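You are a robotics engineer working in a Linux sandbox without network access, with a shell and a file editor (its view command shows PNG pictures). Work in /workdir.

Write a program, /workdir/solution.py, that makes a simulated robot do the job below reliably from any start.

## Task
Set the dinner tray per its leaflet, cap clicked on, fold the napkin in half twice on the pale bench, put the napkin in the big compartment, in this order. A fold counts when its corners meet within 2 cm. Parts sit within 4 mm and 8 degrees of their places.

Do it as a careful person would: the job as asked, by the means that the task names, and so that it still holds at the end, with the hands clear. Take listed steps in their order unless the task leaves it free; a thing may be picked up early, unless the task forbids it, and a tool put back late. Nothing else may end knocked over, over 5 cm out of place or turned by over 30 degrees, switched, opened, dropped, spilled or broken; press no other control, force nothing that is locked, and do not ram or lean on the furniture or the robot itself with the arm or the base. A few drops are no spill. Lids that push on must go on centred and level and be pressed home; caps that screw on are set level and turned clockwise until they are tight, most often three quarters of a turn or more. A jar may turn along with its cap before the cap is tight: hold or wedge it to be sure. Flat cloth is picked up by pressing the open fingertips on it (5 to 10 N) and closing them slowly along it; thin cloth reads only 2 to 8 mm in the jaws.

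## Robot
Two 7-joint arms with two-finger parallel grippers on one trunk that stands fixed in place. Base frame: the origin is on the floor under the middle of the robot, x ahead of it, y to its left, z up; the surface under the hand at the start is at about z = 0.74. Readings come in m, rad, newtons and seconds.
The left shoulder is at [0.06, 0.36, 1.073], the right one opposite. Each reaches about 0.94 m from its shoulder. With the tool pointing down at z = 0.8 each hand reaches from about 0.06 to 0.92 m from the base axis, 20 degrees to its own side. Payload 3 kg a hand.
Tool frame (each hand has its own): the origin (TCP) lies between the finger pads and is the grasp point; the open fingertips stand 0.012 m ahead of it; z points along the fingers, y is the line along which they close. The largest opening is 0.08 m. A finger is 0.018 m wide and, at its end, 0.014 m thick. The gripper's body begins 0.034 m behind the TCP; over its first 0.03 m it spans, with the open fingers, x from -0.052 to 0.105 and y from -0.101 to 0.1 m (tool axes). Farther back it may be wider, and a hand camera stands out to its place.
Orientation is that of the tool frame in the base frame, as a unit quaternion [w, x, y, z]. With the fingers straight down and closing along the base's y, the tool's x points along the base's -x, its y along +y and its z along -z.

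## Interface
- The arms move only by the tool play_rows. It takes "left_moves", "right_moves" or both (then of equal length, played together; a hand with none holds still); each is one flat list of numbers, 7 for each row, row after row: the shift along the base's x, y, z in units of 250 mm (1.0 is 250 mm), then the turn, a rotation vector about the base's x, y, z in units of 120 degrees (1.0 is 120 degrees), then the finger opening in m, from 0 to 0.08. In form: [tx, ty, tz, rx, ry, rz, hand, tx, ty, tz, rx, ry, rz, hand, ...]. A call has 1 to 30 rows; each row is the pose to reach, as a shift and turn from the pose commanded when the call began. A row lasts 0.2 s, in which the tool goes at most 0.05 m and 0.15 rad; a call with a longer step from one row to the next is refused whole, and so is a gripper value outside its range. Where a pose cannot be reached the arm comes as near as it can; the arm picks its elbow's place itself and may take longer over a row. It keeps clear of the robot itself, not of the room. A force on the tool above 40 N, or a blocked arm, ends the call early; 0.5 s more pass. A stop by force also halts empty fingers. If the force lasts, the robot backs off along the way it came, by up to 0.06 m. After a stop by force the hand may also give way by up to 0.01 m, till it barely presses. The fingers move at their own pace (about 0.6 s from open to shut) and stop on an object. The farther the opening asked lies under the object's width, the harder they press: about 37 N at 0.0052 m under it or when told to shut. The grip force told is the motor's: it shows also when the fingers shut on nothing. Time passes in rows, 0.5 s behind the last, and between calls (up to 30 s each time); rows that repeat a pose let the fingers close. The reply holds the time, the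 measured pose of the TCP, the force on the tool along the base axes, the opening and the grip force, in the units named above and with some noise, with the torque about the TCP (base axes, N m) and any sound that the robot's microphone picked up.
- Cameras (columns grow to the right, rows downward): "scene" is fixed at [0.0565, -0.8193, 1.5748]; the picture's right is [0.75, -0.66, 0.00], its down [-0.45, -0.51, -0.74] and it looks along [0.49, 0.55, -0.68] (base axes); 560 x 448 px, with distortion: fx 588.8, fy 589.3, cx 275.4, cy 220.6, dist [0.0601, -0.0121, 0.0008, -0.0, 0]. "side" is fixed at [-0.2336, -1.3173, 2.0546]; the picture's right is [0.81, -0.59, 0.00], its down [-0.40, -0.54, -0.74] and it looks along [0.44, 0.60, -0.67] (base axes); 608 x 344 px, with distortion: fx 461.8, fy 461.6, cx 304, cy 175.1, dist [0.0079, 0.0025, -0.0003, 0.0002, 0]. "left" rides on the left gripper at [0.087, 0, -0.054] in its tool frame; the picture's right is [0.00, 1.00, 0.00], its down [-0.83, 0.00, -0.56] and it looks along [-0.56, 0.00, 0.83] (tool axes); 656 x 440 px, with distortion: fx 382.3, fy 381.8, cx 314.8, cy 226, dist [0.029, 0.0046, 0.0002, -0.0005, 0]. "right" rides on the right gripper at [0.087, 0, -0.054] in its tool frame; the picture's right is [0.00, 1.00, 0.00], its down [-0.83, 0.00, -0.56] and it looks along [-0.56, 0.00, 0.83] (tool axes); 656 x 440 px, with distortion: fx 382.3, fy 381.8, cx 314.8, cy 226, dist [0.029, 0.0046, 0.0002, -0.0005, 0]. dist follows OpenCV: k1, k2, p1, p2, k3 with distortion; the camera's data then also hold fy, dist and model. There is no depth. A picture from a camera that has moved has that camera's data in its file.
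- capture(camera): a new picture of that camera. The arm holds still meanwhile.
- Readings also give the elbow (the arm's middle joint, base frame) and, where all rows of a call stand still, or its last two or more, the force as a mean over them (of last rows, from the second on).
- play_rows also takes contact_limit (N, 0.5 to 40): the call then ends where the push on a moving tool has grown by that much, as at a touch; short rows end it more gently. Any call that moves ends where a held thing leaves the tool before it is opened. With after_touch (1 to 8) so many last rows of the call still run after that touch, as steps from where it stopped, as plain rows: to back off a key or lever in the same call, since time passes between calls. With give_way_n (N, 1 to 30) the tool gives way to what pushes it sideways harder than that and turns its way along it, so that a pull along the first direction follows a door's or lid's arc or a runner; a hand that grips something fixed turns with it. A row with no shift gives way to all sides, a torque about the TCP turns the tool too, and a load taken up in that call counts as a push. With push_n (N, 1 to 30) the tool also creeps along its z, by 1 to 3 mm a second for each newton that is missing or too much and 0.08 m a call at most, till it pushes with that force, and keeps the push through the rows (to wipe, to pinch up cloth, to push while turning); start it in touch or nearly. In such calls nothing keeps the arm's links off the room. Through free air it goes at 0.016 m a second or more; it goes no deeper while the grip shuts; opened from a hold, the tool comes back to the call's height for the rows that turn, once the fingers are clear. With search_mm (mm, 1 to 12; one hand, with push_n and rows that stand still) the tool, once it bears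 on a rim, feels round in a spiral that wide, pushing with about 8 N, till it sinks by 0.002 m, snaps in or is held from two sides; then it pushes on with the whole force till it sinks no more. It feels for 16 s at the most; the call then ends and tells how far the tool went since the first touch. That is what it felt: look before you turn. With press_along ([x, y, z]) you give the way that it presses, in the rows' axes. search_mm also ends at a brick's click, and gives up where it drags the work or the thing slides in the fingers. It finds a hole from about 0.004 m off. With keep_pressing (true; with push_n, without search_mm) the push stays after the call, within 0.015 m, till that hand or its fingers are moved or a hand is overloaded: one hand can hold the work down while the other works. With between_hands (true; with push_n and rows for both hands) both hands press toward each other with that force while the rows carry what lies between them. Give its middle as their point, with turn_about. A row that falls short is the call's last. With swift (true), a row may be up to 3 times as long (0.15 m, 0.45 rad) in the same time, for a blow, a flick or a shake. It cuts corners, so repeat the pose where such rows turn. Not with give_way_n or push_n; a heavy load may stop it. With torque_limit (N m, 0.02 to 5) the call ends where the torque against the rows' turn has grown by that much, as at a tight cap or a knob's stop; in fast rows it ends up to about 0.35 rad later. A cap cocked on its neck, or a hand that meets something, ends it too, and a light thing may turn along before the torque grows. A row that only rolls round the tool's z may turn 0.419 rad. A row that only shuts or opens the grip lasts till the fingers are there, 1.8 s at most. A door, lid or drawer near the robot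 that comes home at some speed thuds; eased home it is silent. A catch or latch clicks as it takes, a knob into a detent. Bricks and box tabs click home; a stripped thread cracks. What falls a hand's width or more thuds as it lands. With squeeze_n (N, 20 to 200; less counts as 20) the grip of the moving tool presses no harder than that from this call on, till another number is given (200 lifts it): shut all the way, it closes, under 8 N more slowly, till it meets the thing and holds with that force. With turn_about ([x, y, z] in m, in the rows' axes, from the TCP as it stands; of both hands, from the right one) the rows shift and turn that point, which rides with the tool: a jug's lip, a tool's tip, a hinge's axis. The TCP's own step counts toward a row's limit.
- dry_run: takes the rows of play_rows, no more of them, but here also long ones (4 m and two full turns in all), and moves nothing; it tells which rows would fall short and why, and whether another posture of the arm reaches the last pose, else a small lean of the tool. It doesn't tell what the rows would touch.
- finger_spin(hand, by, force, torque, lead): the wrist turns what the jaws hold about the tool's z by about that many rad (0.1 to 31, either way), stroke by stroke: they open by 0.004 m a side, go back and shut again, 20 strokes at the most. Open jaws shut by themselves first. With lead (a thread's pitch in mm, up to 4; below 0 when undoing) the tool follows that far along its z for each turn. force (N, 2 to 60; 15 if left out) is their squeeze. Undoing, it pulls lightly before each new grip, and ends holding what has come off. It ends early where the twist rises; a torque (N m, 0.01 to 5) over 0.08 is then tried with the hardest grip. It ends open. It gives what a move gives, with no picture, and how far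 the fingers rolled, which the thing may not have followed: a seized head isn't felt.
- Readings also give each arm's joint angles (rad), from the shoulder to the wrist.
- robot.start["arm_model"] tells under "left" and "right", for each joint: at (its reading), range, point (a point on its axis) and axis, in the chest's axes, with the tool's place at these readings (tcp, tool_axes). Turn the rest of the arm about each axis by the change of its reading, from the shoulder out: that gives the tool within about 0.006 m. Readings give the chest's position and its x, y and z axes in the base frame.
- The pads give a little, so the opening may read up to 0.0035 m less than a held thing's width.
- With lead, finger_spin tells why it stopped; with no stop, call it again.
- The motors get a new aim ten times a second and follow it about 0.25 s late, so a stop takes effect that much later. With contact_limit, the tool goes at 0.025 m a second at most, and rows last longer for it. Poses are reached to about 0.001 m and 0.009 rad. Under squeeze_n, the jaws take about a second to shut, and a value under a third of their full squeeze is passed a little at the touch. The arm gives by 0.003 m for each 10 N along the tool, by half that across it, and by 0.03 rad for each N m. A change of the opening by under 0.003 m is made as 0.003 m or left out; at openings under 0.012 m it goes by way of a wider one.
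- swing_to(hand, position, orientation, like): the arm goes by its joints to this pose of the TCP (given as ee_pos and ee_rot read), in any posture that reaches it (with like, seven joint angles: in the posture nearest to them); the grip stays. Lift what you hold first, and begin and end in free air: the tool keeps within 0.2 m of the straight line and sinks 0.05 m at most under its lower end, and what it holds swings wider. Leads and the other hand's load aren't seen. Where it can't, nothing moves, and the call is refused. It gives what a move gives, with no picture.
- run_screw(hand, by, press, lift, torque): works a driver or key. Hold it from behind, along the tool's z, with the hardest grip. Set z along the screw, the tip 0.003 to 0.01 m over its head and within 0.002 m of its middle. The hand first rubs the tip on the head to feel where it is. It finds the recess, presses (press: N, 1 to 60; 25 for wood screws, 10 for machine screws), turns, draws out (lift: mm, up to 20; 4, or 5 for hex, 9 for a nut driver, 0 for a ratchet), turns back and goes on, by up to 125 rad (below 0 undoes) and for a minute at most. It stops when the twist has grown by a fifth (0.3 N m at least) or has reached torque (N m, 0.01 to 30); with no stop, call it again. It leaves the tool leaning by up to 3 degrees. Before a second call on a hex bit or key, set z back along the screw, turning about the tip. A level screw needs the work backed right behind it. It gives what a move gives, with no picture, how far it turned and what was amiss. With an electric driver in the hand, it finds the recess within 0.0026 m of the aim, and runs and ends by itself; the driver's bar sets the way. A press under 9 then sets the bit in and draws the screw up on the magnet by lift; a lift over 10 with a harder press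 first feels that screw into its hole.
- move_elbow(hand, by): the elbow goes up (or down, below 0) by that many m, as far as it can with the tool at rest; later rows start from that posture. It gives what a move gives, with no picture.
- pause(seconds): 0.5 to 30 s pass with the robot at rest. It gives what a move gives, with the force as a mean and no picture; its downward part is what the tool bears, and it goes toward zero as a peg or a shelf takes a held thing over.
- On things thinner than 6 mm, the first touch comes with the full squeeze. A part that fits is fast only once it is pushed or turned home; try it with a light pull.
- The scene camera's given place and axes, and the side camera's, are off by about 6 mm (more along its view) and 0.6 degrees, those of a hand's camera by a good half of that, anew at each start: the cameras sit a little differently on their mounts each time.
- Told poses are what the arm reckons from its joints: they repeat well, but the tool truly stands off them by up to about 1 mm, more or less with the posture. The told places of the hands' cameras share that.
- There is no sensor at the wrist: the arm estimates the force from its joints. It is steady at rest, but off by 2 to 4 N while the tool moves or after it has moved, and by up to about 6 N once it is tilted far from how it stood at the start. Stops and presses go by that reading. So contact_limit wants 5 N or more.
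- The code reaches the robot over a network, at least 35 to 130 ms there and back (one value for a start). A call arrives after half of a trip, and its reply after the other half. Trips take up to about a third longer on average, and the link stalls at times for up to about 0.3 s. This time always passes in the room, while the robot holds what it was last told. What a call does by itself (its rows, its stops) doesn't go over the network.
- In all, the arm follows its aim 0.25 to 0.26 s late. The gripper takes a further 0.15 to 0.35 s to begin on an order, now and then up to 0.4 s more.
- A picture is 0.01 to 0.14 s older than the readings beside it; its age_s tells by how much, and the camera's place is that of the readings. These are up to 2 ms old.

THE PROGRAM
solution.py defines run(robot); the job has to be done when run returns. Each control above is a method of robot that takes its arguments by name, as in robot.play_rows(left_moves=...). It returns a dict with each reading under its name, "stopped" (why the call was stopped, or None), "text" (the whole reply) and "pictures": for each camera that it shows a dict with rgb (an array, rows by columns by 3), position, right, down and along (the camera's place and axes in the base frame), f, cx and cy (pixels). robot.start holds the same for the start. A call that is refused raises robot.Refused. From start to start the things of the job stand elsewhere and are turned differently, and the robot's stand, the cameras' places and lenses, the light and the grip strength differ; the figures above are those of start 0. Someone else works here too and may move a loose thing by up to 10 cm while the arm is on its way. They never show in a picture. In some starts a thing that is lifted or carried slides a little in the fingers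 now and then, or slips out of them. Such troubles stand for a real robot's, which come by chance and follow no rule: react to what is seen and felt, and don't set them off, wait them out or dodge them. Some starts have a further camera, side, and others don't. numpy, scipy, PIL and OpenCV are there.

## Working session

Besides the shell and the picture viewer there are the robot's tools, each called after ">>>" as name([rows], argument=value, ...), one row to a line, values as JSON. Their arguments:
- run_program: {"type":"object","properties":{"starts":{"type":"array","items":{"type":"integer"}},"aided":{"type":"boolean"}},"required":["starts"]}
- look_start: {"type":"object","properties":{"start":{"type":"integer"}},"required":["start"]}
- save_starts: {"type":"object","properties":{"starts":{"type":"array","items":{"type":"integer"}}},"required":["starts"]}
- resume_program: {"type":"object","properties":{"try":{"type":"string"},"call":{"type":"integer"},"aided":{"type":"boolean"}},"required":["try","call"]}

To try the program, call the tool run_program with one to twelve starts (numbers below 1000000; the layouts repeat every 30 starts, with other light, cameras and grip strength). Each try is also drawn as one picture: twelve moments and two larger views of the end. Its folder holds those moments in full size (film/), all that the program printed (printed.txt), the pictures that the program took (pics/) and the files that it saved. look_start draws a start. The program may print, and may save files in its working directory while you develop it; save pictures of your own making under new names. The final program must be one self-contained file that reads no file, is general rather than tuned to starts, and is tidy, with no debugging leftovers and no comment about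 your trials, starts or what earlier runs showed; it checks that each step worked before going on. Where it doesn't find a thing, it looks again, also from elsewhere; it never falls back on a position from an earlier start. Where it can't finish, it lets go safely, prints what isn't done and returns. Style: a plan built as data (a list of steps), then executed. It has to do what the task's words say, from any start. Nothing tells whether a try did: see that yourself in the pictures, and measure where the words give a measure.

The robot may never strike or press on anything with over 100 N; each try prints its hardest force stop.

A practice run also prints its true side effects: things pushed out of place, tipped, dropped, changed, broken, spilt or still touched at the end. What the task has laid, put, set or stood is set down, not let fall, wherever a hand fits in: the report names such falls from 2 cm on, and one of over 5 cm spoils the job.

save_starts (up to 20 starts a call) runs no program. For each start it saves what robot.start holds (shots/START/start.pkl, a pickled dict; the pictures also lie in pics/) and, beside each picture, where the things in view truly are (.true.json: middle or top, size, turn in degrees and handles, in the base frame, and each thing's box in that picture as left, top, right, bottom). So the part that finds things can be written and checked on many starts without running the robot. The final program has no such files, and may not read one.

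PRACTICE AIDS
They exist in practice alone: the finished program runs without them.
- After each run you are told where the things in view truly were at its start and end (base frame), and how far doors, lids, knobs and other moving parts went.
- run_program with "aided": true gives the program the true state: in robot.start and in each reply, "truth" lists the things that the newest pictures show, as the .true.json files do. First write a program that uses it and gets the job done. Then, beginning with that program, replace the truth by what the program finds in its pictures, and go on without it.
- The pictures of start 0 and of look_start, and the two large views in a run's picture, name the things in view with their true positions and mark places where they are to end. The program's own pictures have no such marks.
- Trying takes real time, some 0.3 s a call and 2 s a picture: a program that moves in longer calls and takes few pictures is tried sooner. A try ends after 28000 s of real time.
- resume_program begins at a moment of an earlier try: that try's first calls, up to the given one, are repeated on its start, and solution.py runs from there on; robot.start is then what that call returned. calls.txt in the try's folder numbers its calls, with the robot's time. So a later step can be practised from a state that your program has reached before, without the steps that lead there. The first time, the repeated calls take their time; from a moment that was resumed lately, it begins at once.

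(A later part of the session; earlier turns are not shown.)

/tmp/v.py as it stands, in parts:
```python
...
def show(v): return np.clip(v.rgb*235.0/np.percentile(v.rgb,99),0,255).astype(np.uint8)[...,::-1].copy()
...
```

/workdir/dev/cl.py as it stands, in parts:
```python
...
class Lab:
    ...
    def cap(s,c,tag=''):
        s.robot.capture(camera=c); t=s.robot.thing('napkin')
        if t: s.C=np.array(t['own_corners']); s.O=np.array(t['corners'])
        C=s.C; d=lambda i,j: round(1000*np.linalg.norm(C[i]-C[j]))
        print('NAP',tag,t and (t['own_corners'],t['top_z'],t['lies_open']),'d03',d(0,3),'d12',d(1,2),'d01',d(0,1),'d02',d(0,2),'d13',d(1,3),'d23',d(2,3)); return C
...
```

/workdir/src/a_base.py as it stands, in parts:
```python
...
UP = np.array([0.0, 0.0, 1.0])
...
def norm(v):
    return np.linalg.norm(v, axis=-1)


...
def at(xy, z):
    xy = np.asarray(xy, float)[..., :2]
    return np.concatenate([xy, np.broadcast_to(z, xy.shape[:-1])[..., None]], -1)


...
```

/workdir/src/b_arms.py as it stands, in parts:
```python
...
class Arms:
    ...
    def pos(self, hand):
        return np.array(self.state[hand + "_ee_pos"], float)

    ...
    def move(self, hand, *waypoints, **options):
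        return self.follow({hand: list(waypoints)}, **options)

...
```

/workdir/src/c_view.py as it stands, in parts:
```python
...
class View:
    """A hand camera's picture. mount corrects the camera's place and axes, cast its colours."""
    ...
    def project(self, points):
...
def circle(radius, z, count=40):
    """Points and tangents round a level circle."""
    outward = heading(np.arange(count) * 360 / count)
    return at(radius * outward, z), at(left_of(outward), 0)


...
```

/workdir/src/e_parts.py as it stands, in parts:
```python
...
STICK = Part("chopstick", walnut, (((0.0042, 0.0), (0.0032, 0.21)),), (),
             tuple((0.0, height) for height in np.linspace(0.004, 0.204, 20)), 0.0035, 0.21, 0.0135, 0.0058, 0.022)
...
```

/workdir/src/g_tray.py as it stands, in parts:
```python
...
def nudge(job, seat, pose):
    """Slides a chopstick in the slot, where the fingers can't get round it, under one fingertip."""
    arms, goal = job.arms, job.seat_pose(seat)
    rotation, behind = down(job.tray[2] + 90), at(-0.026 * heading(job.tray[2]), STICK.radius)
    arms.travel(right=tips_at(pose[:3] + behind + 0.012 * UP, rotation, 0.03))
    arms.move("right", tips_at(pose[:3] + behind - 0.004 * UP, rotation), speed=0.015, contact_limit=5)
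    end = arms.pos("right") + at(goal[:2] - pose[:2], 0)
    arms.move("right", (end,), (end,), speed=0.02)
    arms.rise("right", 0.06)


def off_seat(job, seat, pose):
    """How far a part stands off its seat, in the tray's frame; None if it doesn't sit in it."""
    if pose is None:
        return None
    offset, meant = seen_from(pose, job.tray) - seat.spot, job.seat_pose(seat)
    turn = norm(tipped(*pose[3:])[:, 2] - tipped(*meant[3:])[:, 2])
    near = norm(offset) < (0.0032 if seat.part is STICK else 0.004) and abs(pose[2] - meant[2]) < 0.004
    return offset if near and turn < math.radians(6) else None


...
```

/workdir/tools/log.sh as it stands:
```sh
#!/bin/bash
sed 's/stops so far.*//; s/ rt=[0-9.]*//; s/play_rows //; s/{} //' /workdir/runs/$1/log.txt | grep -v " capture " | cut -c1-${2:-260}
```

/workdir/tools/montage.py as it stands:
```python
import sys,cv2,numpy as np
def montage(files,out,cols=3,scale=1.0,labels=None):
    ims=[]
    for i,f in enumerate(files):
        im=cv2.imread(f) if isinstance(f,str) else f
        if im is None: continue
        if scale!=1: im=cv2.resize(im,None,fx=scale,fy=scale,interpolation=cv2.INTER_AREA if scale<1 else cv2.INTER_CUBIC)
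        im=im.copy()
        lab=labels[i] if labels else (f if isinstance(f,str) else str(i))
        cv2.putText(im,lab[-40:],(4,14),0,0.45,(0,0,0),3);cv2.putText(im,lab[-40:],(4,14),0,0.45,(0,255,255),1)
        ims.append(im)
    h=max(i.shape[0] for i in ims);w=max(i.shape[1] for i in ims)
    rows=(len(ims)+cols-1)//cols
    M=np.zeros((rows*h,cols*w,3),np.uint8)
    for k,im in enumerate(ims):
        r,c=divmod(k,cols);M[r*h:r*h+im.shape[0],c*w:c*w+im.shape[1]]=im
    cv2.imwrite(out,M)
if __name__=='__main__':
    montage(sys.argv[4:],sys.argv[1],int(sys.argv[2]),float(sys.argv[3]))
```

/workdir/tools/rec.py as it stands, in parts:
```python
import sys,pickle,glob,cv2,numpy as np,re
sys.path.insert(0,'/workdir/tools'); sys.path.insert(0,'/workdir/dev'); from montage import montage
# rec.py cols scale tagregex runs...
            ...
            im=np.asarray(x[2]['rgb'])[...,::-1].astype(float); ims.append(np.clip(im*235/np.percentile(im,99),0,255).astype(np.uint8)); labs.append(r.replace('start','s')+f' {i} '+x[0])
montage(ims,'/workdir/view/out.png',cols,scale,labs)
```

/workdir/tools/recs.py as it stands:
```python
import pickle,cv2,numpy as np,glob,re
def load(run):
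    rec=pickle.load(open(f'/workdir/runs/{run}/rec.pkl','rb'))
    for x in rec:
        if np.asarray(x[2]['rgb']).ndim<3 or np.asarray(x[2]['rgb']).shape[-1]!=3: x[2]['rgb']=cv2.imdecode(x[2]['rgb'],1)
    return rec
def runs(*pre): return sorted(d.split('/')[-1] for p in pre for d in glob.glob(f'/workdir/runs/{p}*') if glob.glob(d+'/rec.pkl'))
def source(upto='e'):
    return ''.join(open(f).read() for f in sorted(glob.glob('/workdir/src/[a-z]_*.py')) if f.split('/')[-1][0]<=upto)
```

>>> run_program(starts=[6,20,63], aided=true)

```text
start 6: the program ran to its end; ended at 385 s after 193 calls; force stops 0; side effects: none; picture: runs/080_start6/film.png
truly, at the start (base frame, m): tea cup middle [0.442, 0.18, 0.78], turned -86.0 degrees; dipping dish middle [0.449, 0.098, 0.757], turned -86.0 degrees; vinegar flask middle [0.455, 0.022, 0.779], turned -86.0 degrees; tea cup lid middle [0.523, 0.146, 0.758], turned -86.0 degrees; walnut chopstick middle [0.36, 0.093, 0.759], turned -86.0 degrees; walnut chopstick middle [0.394, 0.096, 0.759], turned -86.0 degrees; flask cap middle [0.53, 0.057, 0.754], turned -86.0 degrees; napkin middle [0.672, 0.265, 0.757], its own corners [[0.613, 0.327, 0.741], [0.594, 0.187, 0.741], [0.751, 0.199, 0.741], [0.734, 0.344, 0.741]], 25% lying open; pale bench top [0.696, -0.25, 0.74], turned -90.0 degrees; big compartment top [0.576, -0.525, 0.745], turned -90.0 degrees; bamboo peg middle [0.553, 0.525, 0.791], turned -90.0 degrees; bamboo peg middle [0.597, 0.525, 0.791], turned -90.0 degrees; bamboo peg middle [0.509, 0.525, 0.791], turned -90.0 degrees; bamboo peg middle [0.465, 0.525, 0.791], turned -90.0 degrees; bamboo peg middle [0.553, 0.57, 0.791], turned -90.0 degrees; bamboo peg middle [0.597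, 0.57, 0.791], turned -90.0 degrees
truly, at the end (base frame, m): tea cup middle [0.429, -0.45, 0.781], turned -85.0 degrees; dipping dish middle [0.429, -0.525, 0.758], turned -46.0 degrees; vinegar flask middle [0.43, -0.6, 0.78], turned -85.0 degrees; tea cup lid middle [0.429, -0.45, 0.825], turned -83.0 degrees; walnut chopstick middle [0.367, -0.524, 0.757], turned -90.0 degrees; walnut chopstick middle [0.381, -0.526, 0.757], turned -90.0 degrees; flask cap middle [0.43, -0.6, 0.816], turned -25.0 degrees; napkin middle [0.672, 0.265, 0.757], its own corners [[0.613, 0.327, 0.741], [0.594, 0.187, 0.741], [0.751, 0.199, 0.741], [0.734, 0.344, 0.741]], 25% lying open; big compartment top [0.577, -0.525, 0.745], turned -90.0 degrees; dinner tray middle [0.522, -0.525, 0.748], turned -90.0 degrees; bamboo peg middle [0.509, 0.525, 0.791], turned -90.0 degrees; bamboo peg middle [0.553, 0.525, 0.791], turned -90.0 degrees; bamboo peg middle [0.509, 0.57, 0.791], turned -90.0 degrees; bamboo peg middle [0.553, 0.57, 0.791], turned -90.0 degrees; bamboo peg middle [0.597, 0.525, 0.791], turned -90.0 degrees; bamboo peg middle [0.597, 0.57, 0.791], turned -90.0 degrees

start 20: the program ran to its end; ended at 350 s after 181 calls; force stops 0; side effects: none; picture: runs/080_start20/film.png
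truly, at the start (base frame, m): tea cup middle [0.495, 0.222, 0.78], turned -86.0 degrees; dipping dish middle [0.5, 0.14, 0.757], turned -86.0 degrees; vinegar flask middle [0.505, 0.064, 0.779], turned -86.0 degrees; tea cup lid middle [0.576, 0.187, 0.758], turned -86.0 degrees; walnut chopstick middle [0.411, 0.137, 0.759], turned -86.0 degrees; walnut chopstick middle [0.445, 0.139, 0.759], turned -86.0 degrees; flask cap middle [0.581, 0.097, 0.754], turned -86.0 degrees; napkin middle [0.722, 0.315, 0.757], its own corners [[0.663, 0.377, 0.741], [0.644, 0.237, 0.741], [0.801, 0.249, 0.741], [0.784, 0.394, 0.741]], 25% lying open; pale bench top [0.746, -0.2, 0.74], turned -90.0 degrees; big compartment top [0.626, -0.475, 0.745], turned -90.0 degrees; grey prep tray middle [0.503, 0.142, 0.748], turned -86.0 degrees; bamboo peg middle [0.515, 0.575, 0.791], turned -90.0 degrees; bamboo peg middle [0.559, 0.575, 0.791], turned -90.0 degrees; bamboo peg middle [0.603, 0.575, 0.791], turned -90.0 degrees; bamboo peg middle [0.647, 0.575, 0.791], turned -90.0 degrees; bamboo peg middle [0.515, 0.62, 0.791], turned -90.0 degrees
truly, at the end (base frame, m): tea cup middle [0.483, -0.4, 0.781], turned -86.0 degrees; dipping dish middle [0.484, -0.475, 0.758], turned -26.0 degrees; vinegar flask middle [0.485, -0.55, 0.78], turned -86.0 degrees; tea cup lid middle [0.483, -0.4, 0.825], turned -86.0 degrees; walnut chopstick middle [0.425, -0.477, 0.757], turned -90.0 degrees; walnut chopstick middle [0.434, -0.475, 0.757], turned -90.0 degrees; flask cap middle [0.485, -0.55, 0.816], turned -21.0 degrees; napkin middle [0.722, 0.315, 0.757], its own corners [[0.663, 0.377, 0.741], [0.644, 0.237, 0.741], [0.801, 0.249, 0.741], [0.784, 0.394, 0.741]], 25% lying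 open; pale bench top [0.746, -0.2, 0.74], turned -90.0 degrees; big compartment top [0.632, -0.475, 0.745], turned -90.0 degrees; dinner tray middle [0.577, -0.475, 0.748], turned -90.0 degrees; bamboo peg middle [0.515, 0.575, 0.791], turned -90.0 degrees; bamboo peg middle [0.559, 0.575, 0.791], turned -90.0 degrees; bamboo peg middle [0.515, 0.62, 0.791], turned -90.0 degrees; bamboo peg middle [0.603, 0.575, 0.791], turned -90.0 degrees; bamboo peg middle [0.559, 0.62, 0.791], turned -90.0 degrees

start 63: the program ran to its end; ended at 527 s after 276 calls; force stops 0; side effects: none; picture: runs/080_start63/film.png
truly, at the start (base frame, m): tea cup middle [0.434, 0.193, 0.78], turned -90.0 degrees; dipping dish middle [0.434, 0.111, 0.757], turned -90.0 degrees; vinegar flask middle [0.433, 0.035, 0.779], turned -90.0 degrees; tea cup lid middle [0.512, 0.152, 0.758], turned -90.0 degrees; walnut chopstick middle [0.345, 0.113, 0.759], turned -90.0 degrees; walnut chopstick middle [0.379, 0.113, 0.759], turned -90.0 degrees; flask cap middle [0.511, 0.062, 0.754], turned -90.0 degrees; napkin middle [0.672, 0.265, 0.757], its own corners [[0.613, 0.327, 0.741], [0.594, 0.187, 0.741], [0.751, 0.199, 0.741], [0.734, 0.344, 0.741]], 25% lying open; pale bench top [0.696, -0.25, 0.74], turned -90.0 degrees; big compartment top [0.576, -0.525, 0.745], turned -90.0 degrees; grey prep tray middle [0.437, 0.113, 0.748], turned -90.0 degrees; dinner tray leaflet middle [0.826, -0.26, 0.873], turned -95.0 degrees; dinner tray middle [0.521, -0.525, 0.748], turned -90.0 degrees; bamboo peg middle [0.597, 0.525, 0.791], turned -90.0 degrees; bamboo peg middle [0.553, 0.525, 0.791], turned -90.0 degrees; bamboo peg middle [0.509, 0.525, 0.791], turned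 -90.0 degrees
truly, at the end (base frame, m): tea cup middle [0.429, -0.451, 0.781], turned -105.0 degrees; dipping dish middle [0.429, -0.525, 0.758], turned -47.0 degrees; vinegar flask middle [0.429, -0.599, 0.78], turned -90.0 degrees; tea cup lid middle [0.43, -0.451, 0.825], turned -16.0 degrees; walnut chopstick middle [0.367, -0.527, 0.757], turned -90.0 degrees; walnut chopstick middle [0.377, -0.523, 0.757], turned -90.0 degrees; flask cap middle [0.429, -0.599, 0.816], turned -124.0 degrees; napkin middle [0.672, 0.265, 0.757], its own corners [[0.613, 0.327, 0.741], [0.594, 0.187, 0.741], [0.751, 0.199, 0.741], [0.734, 0.344, 0.741]], 25% lying open; pale bench top [0.696, -0.25, 0.74], turned -90.0 degrees; big compartment top [0.576, -0.525, 0.745], turned -90.0 degrees; dinner tray middle [0.521, -0.525, 0.748], turned -90.0 degrees; bamboo peg middle [0.465, 0.525, 0.791], turned -90.0 degrees; bamboo peg middle [0.509, 0.525, 0.791], turned -90.0 degrees; bamboo peg middle [0.465, 0.57, 0.791], turned -90.0 degrees; bamboo peg middle [0.553, 0.525, 0.791], turned -90.0 degrees; bamboo peg middle [0.509, 0.57, 0.791], turned -90.0 degrees
```

```bash
cd /workdir; for s in 20 63 6; do echo == $s; tools/log.sh 080_start$s 400 | grep -E "^(STEP.*fill|T offsets|[a-z].*: |The job|Not done|Traceback)" | sed 's/STEP //; s/T offsets.*chopstick/  stick/; s/T offsets.*} /  tray/' | cut -c1-110 | tr '\n' ';' | cut -c1-1500; echo; done
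```

```text
== 20
stand the tea cup in its well fill_seat;  tray[ 0.5747 -0.4755 -0.1565];stand the dipping dish in its well fill_seat;stand the dipping dish in its well: the fingers missed the dipping dish;  tray[ 0.5745 -0.4758 -0.1198];stand the dipping dish in its well fill_seat;  tray[ 0.5755 -0.4757 -0.0978];put the lid on the cup fill_seat;  tray[ 0.5757 -0.4759 -0.1144];stand the vinegar flask in its well fill_seat;  tray[ 0.5754 -0.4757 -0.0135];click the cap on the flask fill_seat;  tray[ 0.576  -0.4758 -0.0314];lay the first chopstick in the slot fill_seat;  stick': [-0.8, -0.8]} [ 0.5798 -0.476  -0.0221];lay the second chopstick in the slot fill_seat;  stick': [-0.8, -0.8]} [ 0.5796 -0.4758 -0.0062];lay the second chopstick in the slot fill_seat;  stick': [1.2, -1.5]} [ 0.5794 -0.4759 -0.0274];The job is done.;

== 63
stand the tea cup in its well fill_seat;T offsets [ 0.5218 -0.5271 -0.1247];stand the tea cup in its well fill_seat;  tray[ 0.5217 -0.5268 -0.1541];stand the dipping dish in its well fill_seat;  tray[ 0.5219 -0.5275 -0.1269];put the lid on the cup fill_seat;put the lid on the cup: the tea cup lid does not go into its seat;  tray[ 0.5217 -0.5273 -0.1674];put the lid on the cup fill_seat;  tray[ 0.5215 -0.5271 -0.1395];stand the vinegar flask in its well fill_seat;  tray[ 0.5215 -0.5268 -0.0894];click the cap on the flask fill_seat;  tray[ 0.5218 -0.5274 -0.1214];lay the first chopstick in the slot fill_seat;  tray[ 0.5217 -0.5274 -0.1657];lay the first chopstick in the slot fill_seat;  tray[ 0.5218 -0.5273 -0.173 ];lay the first chopstick in the slot fill_seat;  tray[ 0.5216 -0.5271 -0.1764];lay the first chopstick in the slot fill_seat;  stick': [-1.5, 1.7]} [ 0.5216 -0.5272 -0.1462];lay the second chopstick in the slot fill_seat;  stick': [-1.5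, 1.7]} [ 0.5217 -0.5274 -0.1545];lay the second chopstick in the slot fill_seat;  stick': [-1.5, 1.7]} [ 0.5214 -0.5275 -0.1658];lay the second chopstick in the slot fill_seat;  stick': [-1.5, 1.7]} [ 0.5216 -0.5274 -0.1731];lay the second chopstick in the slot fill_seat;  stick': [-0.4, -2.5]} [ 0.5215 -0.5274 -0.1839];The job is done.;

== 6
stand the tea cup in its well fill_seat;  tray[ 0.5214 -0.5266 -0.1966];stand the dipping dish in its well fill_seat;  tray[ 0.5216 -0.5265 -0.1423];put the lid on the cup fill_seat;  tray[ 0.5218 -0.5265 -0.2037];stand the vinegar flask in its well fill_seat;  tray[ 0.5214 -0.5266 -0.215 ];click the cap on the flask fill_seat;  tray[ 0.5213 -0.5266 -0.1845];lay the first chopstick in the slot fill_seat;  stick': [1.9, -1.9]} [ 0.5219 -0.5269 -0.2401];lay the second chopstick in the slot fill_seat;  stick': [-0.8, 0.7]} [ 0.5222 -0.5271 -0.4256];lay the first chopstick in the slot fill_seat;  stick': [-0.8, 0.7]} [ 0.5224 -0.527  -0.25  ];lay the first chopstick in the slot fill_seat;  stick': [1.5, -0.4]} [ 0.5224 -0.5271 -0.2384];The job is done.;
```

```bash
cd /workdir && tools/log.sh 080_start20 210 | sed -n '/STEP lay the first/,$p' | grep -vE "^(LOOK|T   )" | sed 's/'"'"'//g' | cut -c1-200 | head -42; echo; tools/log.sh 080_start63 210 | sed -n '/STEP lay the first/,$p' | grep -E "^T measure|contact_limit': 5" | cut -c1-170
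```

```text
STEP lay the first chopstick in the slot fill_seat
  #136 t=270.5 | r[16] [0.3828, 0.1209, 0.9652] F[-1.0, -0.7, 0.7] o=0.0799 g=0.0
  #138 t=272.9 | r[1] [0.3826, 0.1201, 0.9648] F[-1.1, -0.5, 1.2] o=0.0799 g=0.0
  #139 swing_to {hand: right, position: [0.3826, 0.1201, 0.9648], orientation: [-0.126, -0.257, 0.958, -0.032], like: [0.9796332683197135, 0.459, 0.0, 1.859, 0.0, 1.196, 0.45589316266338575]} t=274.9 
  #140 t=276.8 | r[7] [0.4782, 0.1401, 0.8688] F[-0.8, 0.7, 1.6] o=0.0799 g=0.0
T measure chopstick err [2.6 0.  0.5] tilt 90.0 0 yaw 94 None
  #142 t=280.8 | r[16] [0.4474, 0.1393, 0.8155] F[-0.9, 0.9, 2.2] o=0.0218 g=0.0
  #143 {contact_limit: 6} t=283.3 | r[10] [0.4474, 0.1394, 0.7686] F[0.6, -0.7, 0.3] o=0.0218 g=0.1
  #144 {squeeze_n: 40} t=284.7 | r[2] [0.4474, 0.1394, 0.7686] F[0.6, -0.7, 0.3] o=0.0059 g=38.5
  #145 t=286.1 | r[3] [0.4473, 0.1387, 0.793] F[-0.2, 0.7, 0.0] o=0.0059 g=37.9
  #146 t=289.8 | r[16] [0.4332, -0.1609, 0.7716] F[1.0, 0.7, -0.4] o=0.0059 g=38.4
  #147 t=293.6 | r[16] [0.4323, -0.476, 0.8581] F[0.5, 0.2, 1.0] o=0.0059 g=38.0
  #148 t=294.9 | r[4] [0.4336, -0.4758, 0.8004] F[0.5, 0.1, 0.4] o=0.0059 g=37.7
  #149 {contact_limit: 6} t=297.3 | r[7] [0.4323, -0.4759, 0.7698] F[0.2, 0.3, 1.1] o=0.0059 g=38.0 || stopped in row 7 (right hand): touch
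  #150 t=298.8 | r[1] [0.4321, -0.4758, 0.7699] F[-0.1, -0.6, 0.5] o=0.0129 g=0.0
  #151 t=299.9 | r[3] [0.4313, -0.476, 0.8297] F[1.6, 0.6, -0.5] o=0.0129 g=0.0
STEP lay the first chopstick in the slot check_seat
  #152 t=303.7 | r[16] [0.466, -0.4754, 0.8697] F[0.1, 0.1, 1.8] o=0.0799 g=0.0
T measure chopstick err [ 2.  -1.7 -0. ] tilt 90.0 0 yaw 90 None
  #154 t=305.3 | r[4] [0.4883, -0.476, 0.9055] F[-0.5, 0.3, 0.5] o=0.0799 g=0.1
T offsets {tea cup: [1.3, -0.1], dipping dish: [-0.5, -0.5], tea cup lid: [-1.7, -0.1], vinegar flask: [0.8, 0.9], flask cap: [0.6, -0.7], chopstick: [-0.8, -0.8]} [ 0.5798 -0.476  -0.0221]
STEP lay the second chopstick in the slot fill_seat
  #156 t=309.7 | r[16] [0.3805, 0.1199, 0.965] F[-0.2, -0.5, 0.5] o=0.0799 g=0.1
  #158 t=314.0 | r[7] [0.444, 0.1381, 0.8704] F[0.5, -0.2, 0.9] o=0.0799 g=0.0
T measure chopstick err [ 2.  -0.2  0.5] tilt 90.0 0 yaw 93 None
  #160 t=318.1 | r[16] [0.4127, 0.1366, 0.814] F[0.2, -0.5, 0.4] o=0.0224 g=0.1
  #161 {contact_limit: 6} t=320.5 | r[9] [0.4131, 0.1372, 0.7693] F[-0.2, 0.6, 1.2] o=0.0224 g=0.1
  #162 {squeeze_n: 40} t=321.9 | r[2] [0.4131, 0.1372, 0.7693] F[-0.1, 0.6, 1.2] o=0.0056 g=38.6
  #163 t=323.1 | r[2] [0.413, 0.137, 0.7871] F[0.1, 0.5, 0.1] o=0.0056 g=38.2
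  #164 t=326.9 | r[16] [0.419, -0.1789, 0.7718] F[0.3, 0.3, -0.1] o=0.0056 g=38.1
  #165 t=330.4 | r[15] [0.4255, -0.4762, 0.8343] F[1.3, 0.3, 1.1] o=0.0056 g=38.4
  #166 t=331.4 | r[2] [0.4256, -0.476, 0.8034] F[-0.2, -0.2, 0.5] o=0.0056 g=37.5
  #167 {contact_limit: 6} t=333.2 | r[6] [0.4259, -0.4766, 0.774] F[0.8, -1.2, 0.3] o=0.0056 g=37.8
  #168 t=334.6 | r[1] [0.4259, -0.4766, 0.7739] F[0.4, -1.0, 0.1] o=0.0125 g=0.0
  #169 t=335.9 | r[3] [0.4255, -0.4763, 0.8335] F[-0.3, 0.1, 0.8] o=0.0125 g=0.1
STEP lay the second chopstick in the slot check_seat
  #170 t=339.8 | r[16] [0.4577, -0.4761, 0.8694] F[-0.4, 0.4, 0.2] o=0.0799 g=0.0
T measure chopstick err [ 0.3 -2.9 -0. ] tilt 90.0 0 yaw 90 None
  #172 t=341.1 | r[3] [0.4573, -0.476, 0.9504] F[-1.0, -0.1, 0.4] o=0.0799 g=0.1
  #173 swing_to {hand: right, position: [0.4573, -0.476, 0.9504], orientation: [-0.255, 0.001, 0.967, -0.001], like: [-0.28403548019084784, 0.346, 0.0, 2.299, 0.0, 1.173, -0.28261164062318045]} t=343.
  #174 t=345.1 | r[4] [0.4916, -0.4758, 0.9053] F[0.1, -0.1, 0.5] o=0.0799 g=0.1
T offsets {tea cup: [1.3, -0.1], dipping dish: [-0.5, -0.5], tea cup lid: [-1.7, -0.1], vinegar flask: [0.8, 0.9], flask cap: [0.6, -0.7], chopstick: [-0.8, -0.8]} [ 0.5796 -0.4758 -0.0062]

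T measure chopstick err [ 1.  -2.3  0.5] tilt 90.0 0 yaw 89 None
T measure chopstick err [ 0.3 -3.1 -0. ] tilt 90.0 0 yaw 90 None
T measure chopstick err [-0.3 -2.9 -0. ] tilt 90.0 0 yaw 90 None
  #204 {'contact_limit': 5} t=411.0 | r[6] [0.3489, -0.5216, 0.7731] F[-0.8, 0.5, -0.7] o=0.0302 g=0.0 || stopped in row 6 (right hand): touch
T measure chopstick err [ 0.2 -2.9 -0. ] tilt 90.0 0 yaw 91 None
T measure chopstick err [-0.2 -2.9 -0. ] tilt 90.0 0 yaw 90 None
  #214 {'contact_limit': 5} t=426.9 | r[6] [0.3503, -0.5228, 0.7734] F[0.5, 0.2, 1.5] o=0.0294 g=0.1 || stopped in row 6 (right hand): touch
T measure chopstick err [ 0.8 -2.9 -0. ] tilt 90.0 0 yaw 90 None
T measure chopstick err [ 0.6 -2.2 -0. ] tilt 90.0 0 yaw 90 None
  #224 {'contact_limit': 5} t=442.8 | r[6] [0.3509, -0.5226, 0.7731] F[0.4, 0.2, 2.1] o=0.0297 g=0.0 || stopped in row 6 (right hand): touch
T measure chopstick err [ 0.1 -2.2 -0. ] tilt 90.0 0 yaw 90 None
T measure chopstick err [ 0.8 -2.   0.5] tilt 90.0 0 yaw 89 None
T measure chopstick err [-0.9 -3.8 -0. ] tilt 90.0 0 yaw 90 None
T measure chopstick err [-0.8 -3.  -0. ] tilt 90.0 0 yaw 90 None
  #254 {'contact_limit': 5} t=497.8 | r[6] [0.3421, -0.5354, 0.7735] F[0.7, -0.9, 0.1] o=0.0297 g=0.1 || stopped in row 6 (right hand): touch
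T measure chopstick err [-1.3 -3.  -0. ] tilt 90.0 0 yaw 89 None
T measure chopstick err [-1.1 -3.5 -0. ] tilt 90.0 0 yaw 89 None
  #264 {'contact_limit': 5} t=513.8 | r[6] [0.3417, -0.5327, 0.7732] F[0.3, -1.2, 1.3] o=0.0297 g=0.0 || stopped in row 6 (right hand): touch
T measure chopstick err [-1.1 -3.  -0. ] tilt 90.0 0 yaw 89 None
T measure chopstick err [-0.9 -2.9 -0. ] tilt 90.0 0 yaw 89 None
T measure chopstick err [-0.4 -2.4 -0. ] tilt 90.0 0 yaw 89 None
```

```bash
cd /workdir && python3 - <<'E'
p='src/g_tray.py'; s=open(p).read()
s=s.replace('''    end = arms.pos("right") + at(goal[:2] - pose[:2], 0)
    arms.move("right", (end,), (end,), speed=0.02)
''','''    start = arms.pos("right") - 0.0012 * UP
    end = start + at(goal[:2] - pose[:2], 0)
    arms.move("right", (start,), (start,), (end,), (end,), speed=0.02)
''')
s=s.replace('''    near = norm(offset) < (0.0032 if seat.part is STICK else 0.004) and abs(pose[2] - meant[2]) < 0.004
''','''    limit = 0.0032 if seat.part is STICK and seat not in job.offsets else 0.004
    near = norm(offset) < limit and abs(pose[2] - meant[2]) < 0.004
''')
open(p,'w').write(s)
E
for r in $(ls -d runs/05[89]* runs/06*); do python3 - <<E
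import pickle,os
f='/workdir/$r/rec.pkl'
if os.path.exists(f): print('$r'[5:],' '.join(x[0]+':'+x[1][0] for x in pickle.load(open(f,'rb'))))
E
done | cut -c1-220
```

```text
058_start0 heap:l drawn:l laid:r fold1:r :l :r hang2r:r hang2:l before2r:r before2:l mid2r:r mid2:l low2r:r low2:l down2:l open2:l open2r:r fold2:r up4:r dragged:r end:r
058_start1 heap:l drawn:l laid:r fold1:r :l :r hang2r:r hang2:l before2r:r before2:l mid2r:r mid2:l low2r:r low2:l down2:l open2:l open2r:r fold2:r up4:r dragged:r end:r
058_start10 heap:l
058_start12 heap:l drawn:l laid:r fold1:r :l :r hang2r:r hang2:l before2r:r before2:l mid2r:r mid2:l low2r:r low2:l down2:l open2:l open2r:r fold2:r up4:r dragged:r end:r
058_start2 heap:l drawn:l laid:r
058_start20 heap:l
058_start3 heap:l drawn:l laid:r fold1:r :l :r hang2r:r hang2:l before2r:r before2:l mid2r:r mid2:l low2r:r low2:l down2:l open2:l open2r:r fold2:r up4:r dragged:r end:r
058_start7 heap:l drawn:l laid:r fold1:r :l :r hang2r:r hang2:l before2r:r before2:l mid2r:r mid2:l low2r:r low2:l down2:l open2:l open2r:r fold2:r up4:r dragged:r end:r
058_start8 heap:l drawn:l laid:r fold1:r :l :r hang2r:r hang2:l before2r:r before2:l mid2r:r mid2:l low2r:r low2:l down2:l open2:l open2r:r fold2:r up4:r dragged:r end:r
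059_start7 laid:r s1:r s2:r fold1:r
060_start3 laid:r s1:r s2:r fold1:r
061_start1 laid:r s1:r s2:r fold1:r
062_start0 base:l moving:l fast:l slow:l lowleft:l lowright:l toleft:l toright:l base2:l
063_start8 base:l moving:l fast:l slow:l lowleft:l lowright:l toleft:l toright:l base2:l
064_start8 fold1:r :l :r dragged:l mid2:l down2:l open2:l up2:l fold2:r
065_start8 fold1:r :l :r dragged:l mid2:l down2:l open2:l up2:l fold2:r
066_start8 fold1:r :l :r dragged:l mid2:l down2:l open2:l up2:l fold2:r held4:r up4:r dragged4:r end:r
067_start0 fold1:r :l :r dragged:l mid2:l down2:l open2:l up2:l fold2:r held4:r up4:r dragged4:r end:r
068_start7 fold1:r :l :r dragged:l mid2:l down2:l open2:l up2:l fold2:r held4:r up4:r dragged4:r end:r
069_start0 survey_tray:r
069_start10 survey_tray:r
069_start12 survey_tray:r
069_start2 survey_tray:r
069_start20 survey_tray:r cal:r cal:r cal:r cal:r cal:r cal:r cal:r cal:r survey_mid:r survey_parts:r hover tea cup:r around tea cup:r lifted tea cup:r preplace tea cup:r placed tea cup:r parts:r hover dipping dish:r aro
069_start23 survey_tray:r
069_start26 survey_tray:r
069_start41 survey_tray:r
069_start47 survey_tray:r
069_start5 survey_tray:r cal:r cal:r cal:r cal:r cal:r cal:r cal:r cal:r survey_mid:r
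069_start6 survey_tray:r
069_start9 survey_tray:r
```

```bash
cd /workdir && cat > /tmp/show.py <<'E'
import sys,pickle; sys.path.insert(0,'/workdir/tools')
from recs import *
from montage import montage
exec(source('z'))
# show.py cols scale run:tag ...
ims=[];labs=[]
for a in sys.argv[3:]:
    r,rx=a.split(':')
    for i,x in enumerate(load(r)):
        if re.fullmatch(rx,x[0]) or re.fullmatch(rx,str(i)):
            im=np.asarray(x[2]['rgb'])[...,::-1].astype(float); im=np.clip(im*235/np.percentile(im,99),0,255).astype(np.uint8).copy()
            v=View(x[2],x[4].get('mount',np.zeros(6)))
            for t in x[3] or []:
                if t['name']=='napkin':
                    for k,p in enumerate(v.project(np.array(t['own_corners']))):
                        p=tuple(int(c) for c in p); cv2.circle(im,p,3,(255,0,255),-1); cv2.putText(im,str(k),(p[0]+4,p[1]-4+12*(k%2)),0,.55,(200,0,0),2)
            ims.append(im); labs.append(r.replace('start','s')+f' {i} '+x[0])
montage(ims,'/workdir/view/out.png',int(sys.argv[1]),float(sys.argv[2]),labs)
E
cp /tmp/show.py tools/show.py; python3 tools/show.py 2 0.9 "058_start0:heap|drawn" "058_start12:heap|drawn"
```

```text
(no output)
```

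View /workdir/view/out.png

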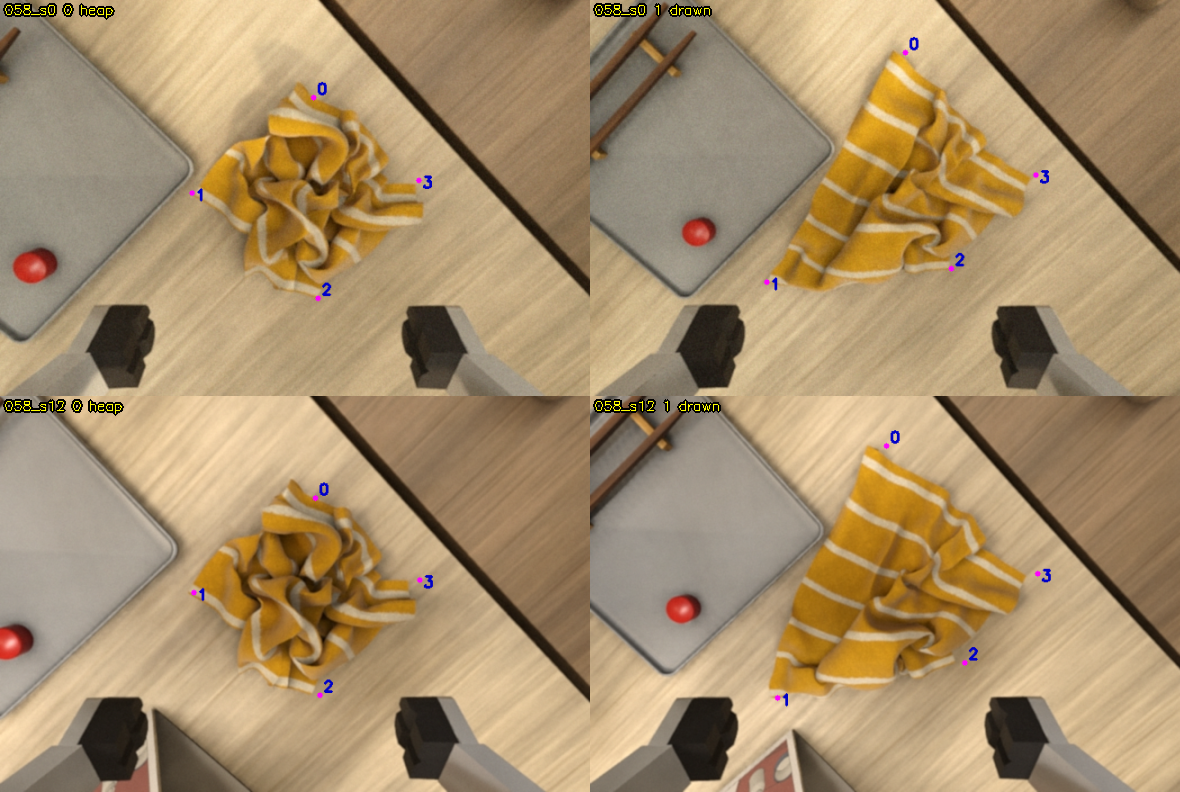

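```bash
cd /workdir && python3 tools/show.py 3 0.66 "059_start7:laid|s2|fold1" "067_start0:fold1|2|dragged|mid2|fold2|end"
```

```text
(no output)
```

View /workdir/view/out.png

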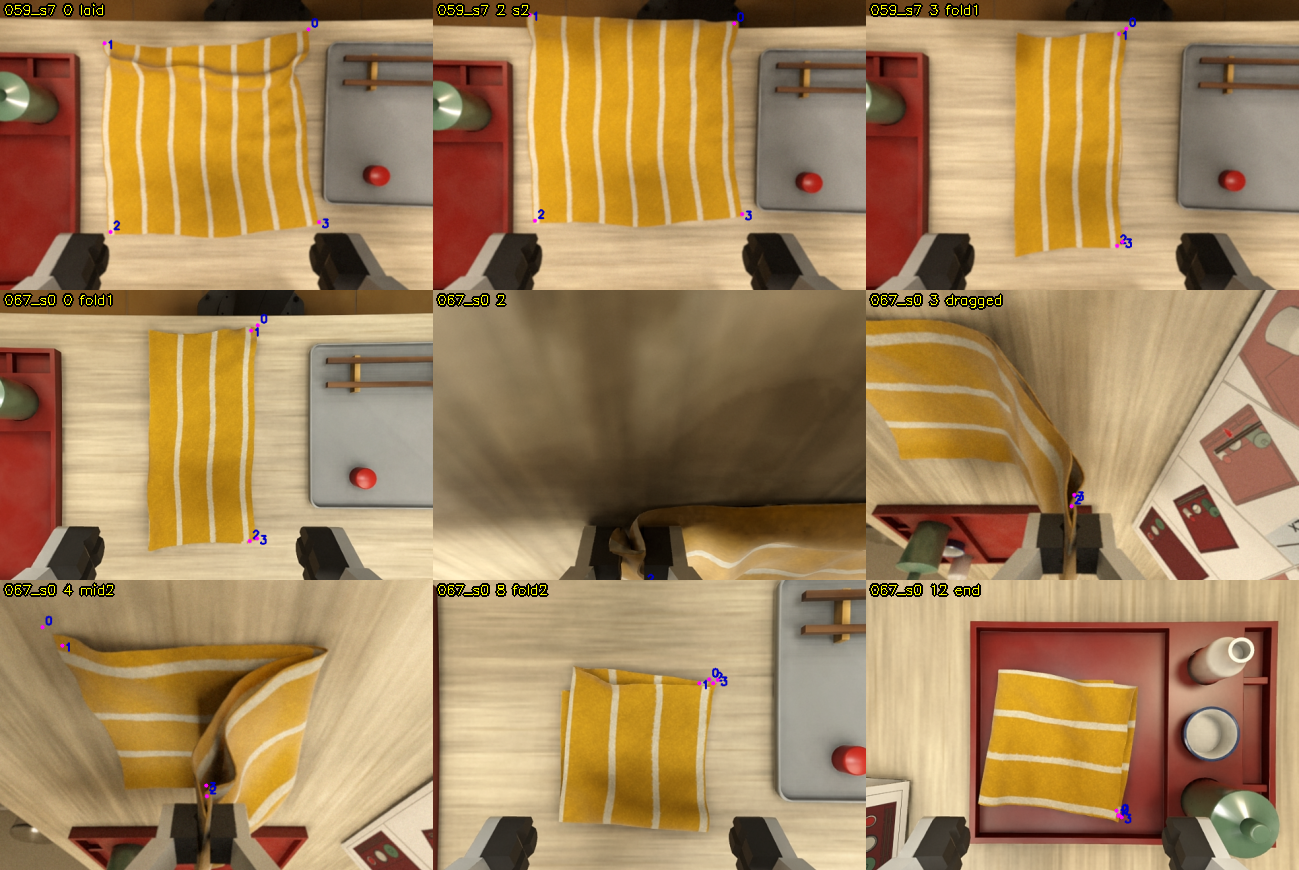

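```bash
cd /workdir && ls runs/061_start1 | head -20; for r in 061_start1 068_start7 058_start0; do echo "== $r"; f=$(ls runs/$r/*.py 2>/dev/null | head -1); [ -n "$f" ] && cat $f | cut -c1-230; done; grep -n "def down" -A3 dev/base.py; grep -n "def follow" -A2 dev/base.py; grep -n "^def shut" -A8 dev/cw.py
```

```text
calls.txt
film
film.png
log.txt
pics
printed.txt
rec.pkl
solution.py
== 061_start1
import sys; sys.path.insert(0,'/workdir/dev')
from cf import *
def run(robot):
    L=P(robot); A=L.A
    try:
        C=L.cap('right','laid')
        A.move('right',[0.55,-0.45,1.08],down(0))
        stroke(L,'left',C[0,:2]+[0.012,-0.012],[-0.014,0.014])
        stroke(L,'left',C[1,:2]+[0.012,0.012],[-0.014,-0.02],yaw=-90)
        C=L.top('s1',(0.48,-0.21),0.39)
        A.move('right',[0.55,-0.45,1.08],down(0))
        m=(C[0,:2]+C[1,:2])/2
        stroke(L,'left',m+[0.026,0],[-0.022,0],op=0.07)
        C=L.top('s2',(0.48,-0.21),0.39)
        C=fold1P(L,C,0.475,-0.09)
    except Abort as e: print('WHY abort',e)
    finally: L.save()
== 068_start7
import sys; sys.path.insert(0,'/workdir/dev')
from cf import *
def run(robot):
    L=P(robot); A=L.A; v=variant()
    try:
        C=L.cap('right','fold1')
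        far,free=scoopE2(L,C); print('T scooped at',L.robot.n)
        C=classic2(L,C,far,free); print('T fold2 at',L.robot.n)
        transferK(L,C,['diag','edge','across'][v%3])
    except Abort as e: print('WHY abort',e)
    finally: L.save()
== 058_start0
import sys; sys.path.insert(0,'/workdir/dev')
from pipe import *
def run(robot):
    L=P(robot); dx=0.05 if start_no()%30==20 else 0
    try:
        L.robot.capture(camera='scene'); xl=limits(L); print('T xl',xl)
        tray(L)
        C=spreadP(L,xl,-0.21+dx,dx); print('T laid at',L.robot.n)
        C=fold1P(L,C,min(0.475+dx,xl-0.07-0.16),-0.09+dx); print('T fold1 at',L.robot.n)
        C=fold2P(L,C,min(0.645+dx,xl-0.07),-0.17+dx); print('T fold2 at',L.robot.n)
        C=transferP(L,C,dx)
    except Abort as e: print('WHY abort',e)
    finally: L.save()
38:def down(yaw=0.0, pitch=0.0):
39-    """Fingers down, turned by yaw; a positive pitch leans the fingertips toward the camera's side."""
40-    return Rotation.from_euler("yz", [pitch, yaw]) * FINGERS_DOWN
41-
99:    def follow(self, paths, speed=0.2, turn_speed=0.6, **options):
100-        """Plays {hand: waypoints}; returns why it was stopped, or None."""
101-        rows = self._rows(paths, speed, turn_speed)
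173:def shut(L,hands,op,push,step=0.004):
174-    A=L.A
175-    why=A.follow({h:[(None,None,g) for g in np.r_[[op]*6,np.arange(op-step,0.0119,-step),0,0]] for h in hands},push_n=push,press_along=DN)
176-    print('GRIP',why,[A.force(h)[2] for h in hands],[(h,A.opening(h),A.state[h+'_grasp_force'],A.state[h+'_joint angles'][5]) for h in hands])
177-    if why: raise Abort(why)
178-def foldS2(L,C,op=0.07,side=0.013,push=12,stagger=None,step=0.004,lean=-12):
179-    A=L.A; O=L.O
180-    far=np.argsort(-C[:,0])[:2]; near=[i for i in range(4) if i not in far]
181-    pl=C[:,:2].mean(0); e=unit(C[far,:2].mean(0)-C[near,:2].mean(0)); u=np.array([-e[1],e[0]]); a=math.atan2(u[1],u[0])
```

```bash
cd /workdir && for r in 059_start7 060_start3 061_start1 066_start8 067_start0 068_start7; do echo == $r; grep -E "^(NAP|w1|w2|GRIP|T )" runs/$r/log.txt | grep -vE "^NAP  " | sed 's/NAP //; s/, 0\.74[0-9]\]/]/g; s/0\././g' | cut -c1-190; done | head -64
```

```text
== 059_start7
laid ([[.31, -.059], [.331, -.368], [.619, -.36], [.603, -.041]], .763, .9) d03 294 d12 288 d01 310 d02 431 d13 425 d23 319
GRIP stroke None [ .6 -1.6  5.6]
GRIP stroke None [.5 1.9 3.7]
s1 ([[.287, -.06, .737], [.293, -.379], [.609, -.372], [.599, -.055]], .748, .99) d03 312 d12 316 d01 319 d02 448 d13 446 d23 317
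GRIP stroke None [.9 .3 4.4]
s2 ([[.28, -.061, .719], [.277, -.38, .738], [.592, -.372], [.581, -.055]], .749, .98) d03 302 d12 315 d01 320 d02 441 d13 445 d23 317
w1 .27607953518531536 [ .2964 -.2171] [ .5724 -.2108]
GRIP None [np.float64(14.2), np.float64(14.0)] [('left', .0024, 7.9, .663), ('right', .0018, 39.9, .351)]
T held [(.0021, 7.0), (.0018, 39.9)]
fold1 ([[.31, -.115], [.316, -.125], [.632, -.124], [.626, -.116]], .756, .51) d03 316 d12 316 d01 12 d02 322 d13 310 d23 10
== 060_start3
laid ([[.314, -.059], [.333, -.367, .75], [.624, -.375], [.612, -.054]], .764, .93) d03 298 d12 291 d01 309 d02 443 d13 419 d23 321
GRIP stroke None [ 1.2 -2.1  7.3]
GRIP stroke None [-.1  .8  5.8]
s1 ([[.292, -.062], [.306, -.38], [.61, -.384], [.606, -.065]], .75, 1.0) d03 314 d12 304 d01 318 d02 453 d13 435 d23 319
GRIP stroke None [.4 .4 6.4]
s2 ([[.28, -.062, .727], [.292, -.381], [.594, -.383], [.591, -.065]], .75, .99) d03 311 d12 302 d01 320 d02 449 d13 435 d23 318
w1 .27451019558898854 [ .304  -.2186] [ .5785 -.2209]
GRIP None [np.float64(14.8), np.float64(13.1)] [('left', .0023, 8.4, .661), ('right', .0023, 7.3, .358)]
T held [(.0022, 8.1), (.0022, 7.0)]
fold1 ([[.307, -.116], [.33, -.125], [.629, -.121], [.624, -.115]], .756, .52) d03 317 d12 299 d01 25 d02 322 d13 294 d23 8
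== 061_start1
laid ([[.313, -.057], [.332, -.366, .75], [.625, -.365], [.609, -.045]], .761, .92) d03 296 d12 293 d01 310 d02 438 d13 424 d23 320
GRIP stroke None [1.7 .2 5. ]
GRIP stroke None [.6 2.2 7.3]
s1 ([[.29, -.061], [.308, -.379], [.612, -.375], [.604, -.056]], .75, 1.0) d03 314 d12 304 d01 319 d02 450 d13 438 d23 319
GRIP stroke None [.7 1.9 6.8]
s2 ([[.279, -.063, .726], [.292, -.381], [.595, -.375], [.586, -.058]], .751, 1.0) d03 307 d12 303 d01 319 d02 444 d13 437 d23 317
w1 .27304958613314 [ .3034 -.2187] [ .5764 -.2138]
GRIP None [np.float64(14.4), np.float64(16.1)] [('left', .0043, 6.5, .663), ('right', .004, 6.5, .45)]
T held [(.0018, 38.9), (.0018, 39.2)]
fold1 ([[.31, -.116], [.328, -.128], [.63, -.124], [.626, -.115]], .757, .51) d03 316 d12 302 d01 22 d02 320 d13 298 d23 10
== 066_start8
fold1 ([[.311, -.114], [.318, -.124], [.635, -.119], [.63, -.114]], .757, .51) d03 319 d12 317 d01 12 d02 324 d13 312 d23 7
w2 [ .6351 -.131 ] [ .6379 -.253 ]
GRIP None [('left', np.float64(13.0), .0032, 43.1, array([ .5979, -.1324,  .7417])), ('right', np.float64(11.0), .0051, 11.3, array([ .6004, -.2533,  .7431]))]
T rel [[1, 12, -1], [1, 16, 3]] .0032
T scooped at 7
dragged ([[.459, -.097], [.464, -.107], [.663, -.12, .882], [.663, -.116, .885]], .905, .34) d03 250 d12 244 d01 11 d02 249 d13 246 d23 5
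mid2 ([[.459, -.097], [.464, -.107], [.547, -.12, .832], [.547, -.116, .835]], .853, .27) d03 130 d12 124 d01 11 d02 129 d13 126 d23 5
down2 ([[.459, -.097], [.464, -.107], [.499, -.105, .771], [.499, -.101, .774]], .793, .24) d03 52 d12 46 d01 11 d02 51 d13 48 d23 5
open2 ([[.457, -.098], [.463, -.107], [.467, -.104, .761], [.461, -.101, .76]], .767, .27) d03 20 d12 21 d01 11 d02 23 d13 20 d23 7
GRIP [array([ 1.9, -.3, -.4]), array([-2.1,  .1, -.3])]
up2 ([[.457, -.098], [.462, -.107], [.459, -.102, .752], [.455, -.099, .751]], .758, .27) d03 10 d12 12 d01 10 d02 12 d13 15 d23 5
fold2 ([[.457, -.098], [.462, -.107], [.459, -.102, .752], [.455, -.099, .751]], .758, .27) d03 10 d12 12 d01 10 d02 12 d13 15 d23 5
T fold2 at 21
T K [ .606 -.262] .5547251571724506
GRIP None [('right', np.float64(12.8), .0028, 43.0, array([ .5724, -.2241,  .7417]))]
held4 ([[.461, -.104], [.466, -.113], [.462, -.108, .751], [.458, -.106]], .771, .24) d03 9 d12 12 d01 10 d02 11 d13 13 d23 5
T off [ .0336 -.0379]
up4 ([[.462, -.104], [.467, -.113], [.464, -.108, .753], [.46, -.105, .751]], .809, .23) d03 10 d12 13 d01 10 d02 13 d13 15 d23 5
dragged4 ([[.541, -.416], [.545, -.419], [.541, -.424, .758], [.538, -.42, .756]], .794, .24) d03 11 d12 14 d01 5 d02 14 d13 12 d23 5
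end ([[.54, -.416], [.544, -.418], [.54, -.423, .757], [.536, -.42, .756]], .769, .26) d03 11 d12 13 d01 4 d02 13 d13 13 d23 5
== 067_start0
fold1 ([[.315, -.113], [.323, -.123], [.637, -.126], [.632, -.115]], .757, .52) d03 317 d12 314 d01 13 d02 322 d13 309 d23 12
w2 [ .6369 -.138 ] [ .6401 -.257 ]
GRIP None [('left', np.float64(11.1), .0063, 1.7, array([ .5991, -.1388,  .7416])), ('right', np.float64(11.9), .0087, 36.8, array([ .6033, -.2565,  .7437]))]
T rel [[2, 11, -1], [2, 20, 2]] .0063
T scooped at 7
dragged ([[.458, -.107], [.463, -.118], [.662, -.129, .883], [.663, -.119, .884]], .905, .34) d03 250 d12 245 d01 12 d02 250 d13 246 d23 10
mid2 ([[.457, -.107], [.463, -.118], [.548, -.13, .832], [.548, -.12, .833]], .855, .26) d03 130 d12 125 d01 13 d02 131 d13 125 d23 10
down2 ([[.457, -.107], [.463, -.118], [.497, -.118, .771], [.497, -.108, .772]], .794, .25) d03 51 d12 45 d01 13 d02 51 d13 47 d23 10
open2 ([[.454, -.108], [.459, -.119], [.469, -.109, .761], [.465, -.104, .763]], .763, .27) d03 25 d12 24 d01 12 d02 25 d13 27 d23 7
```

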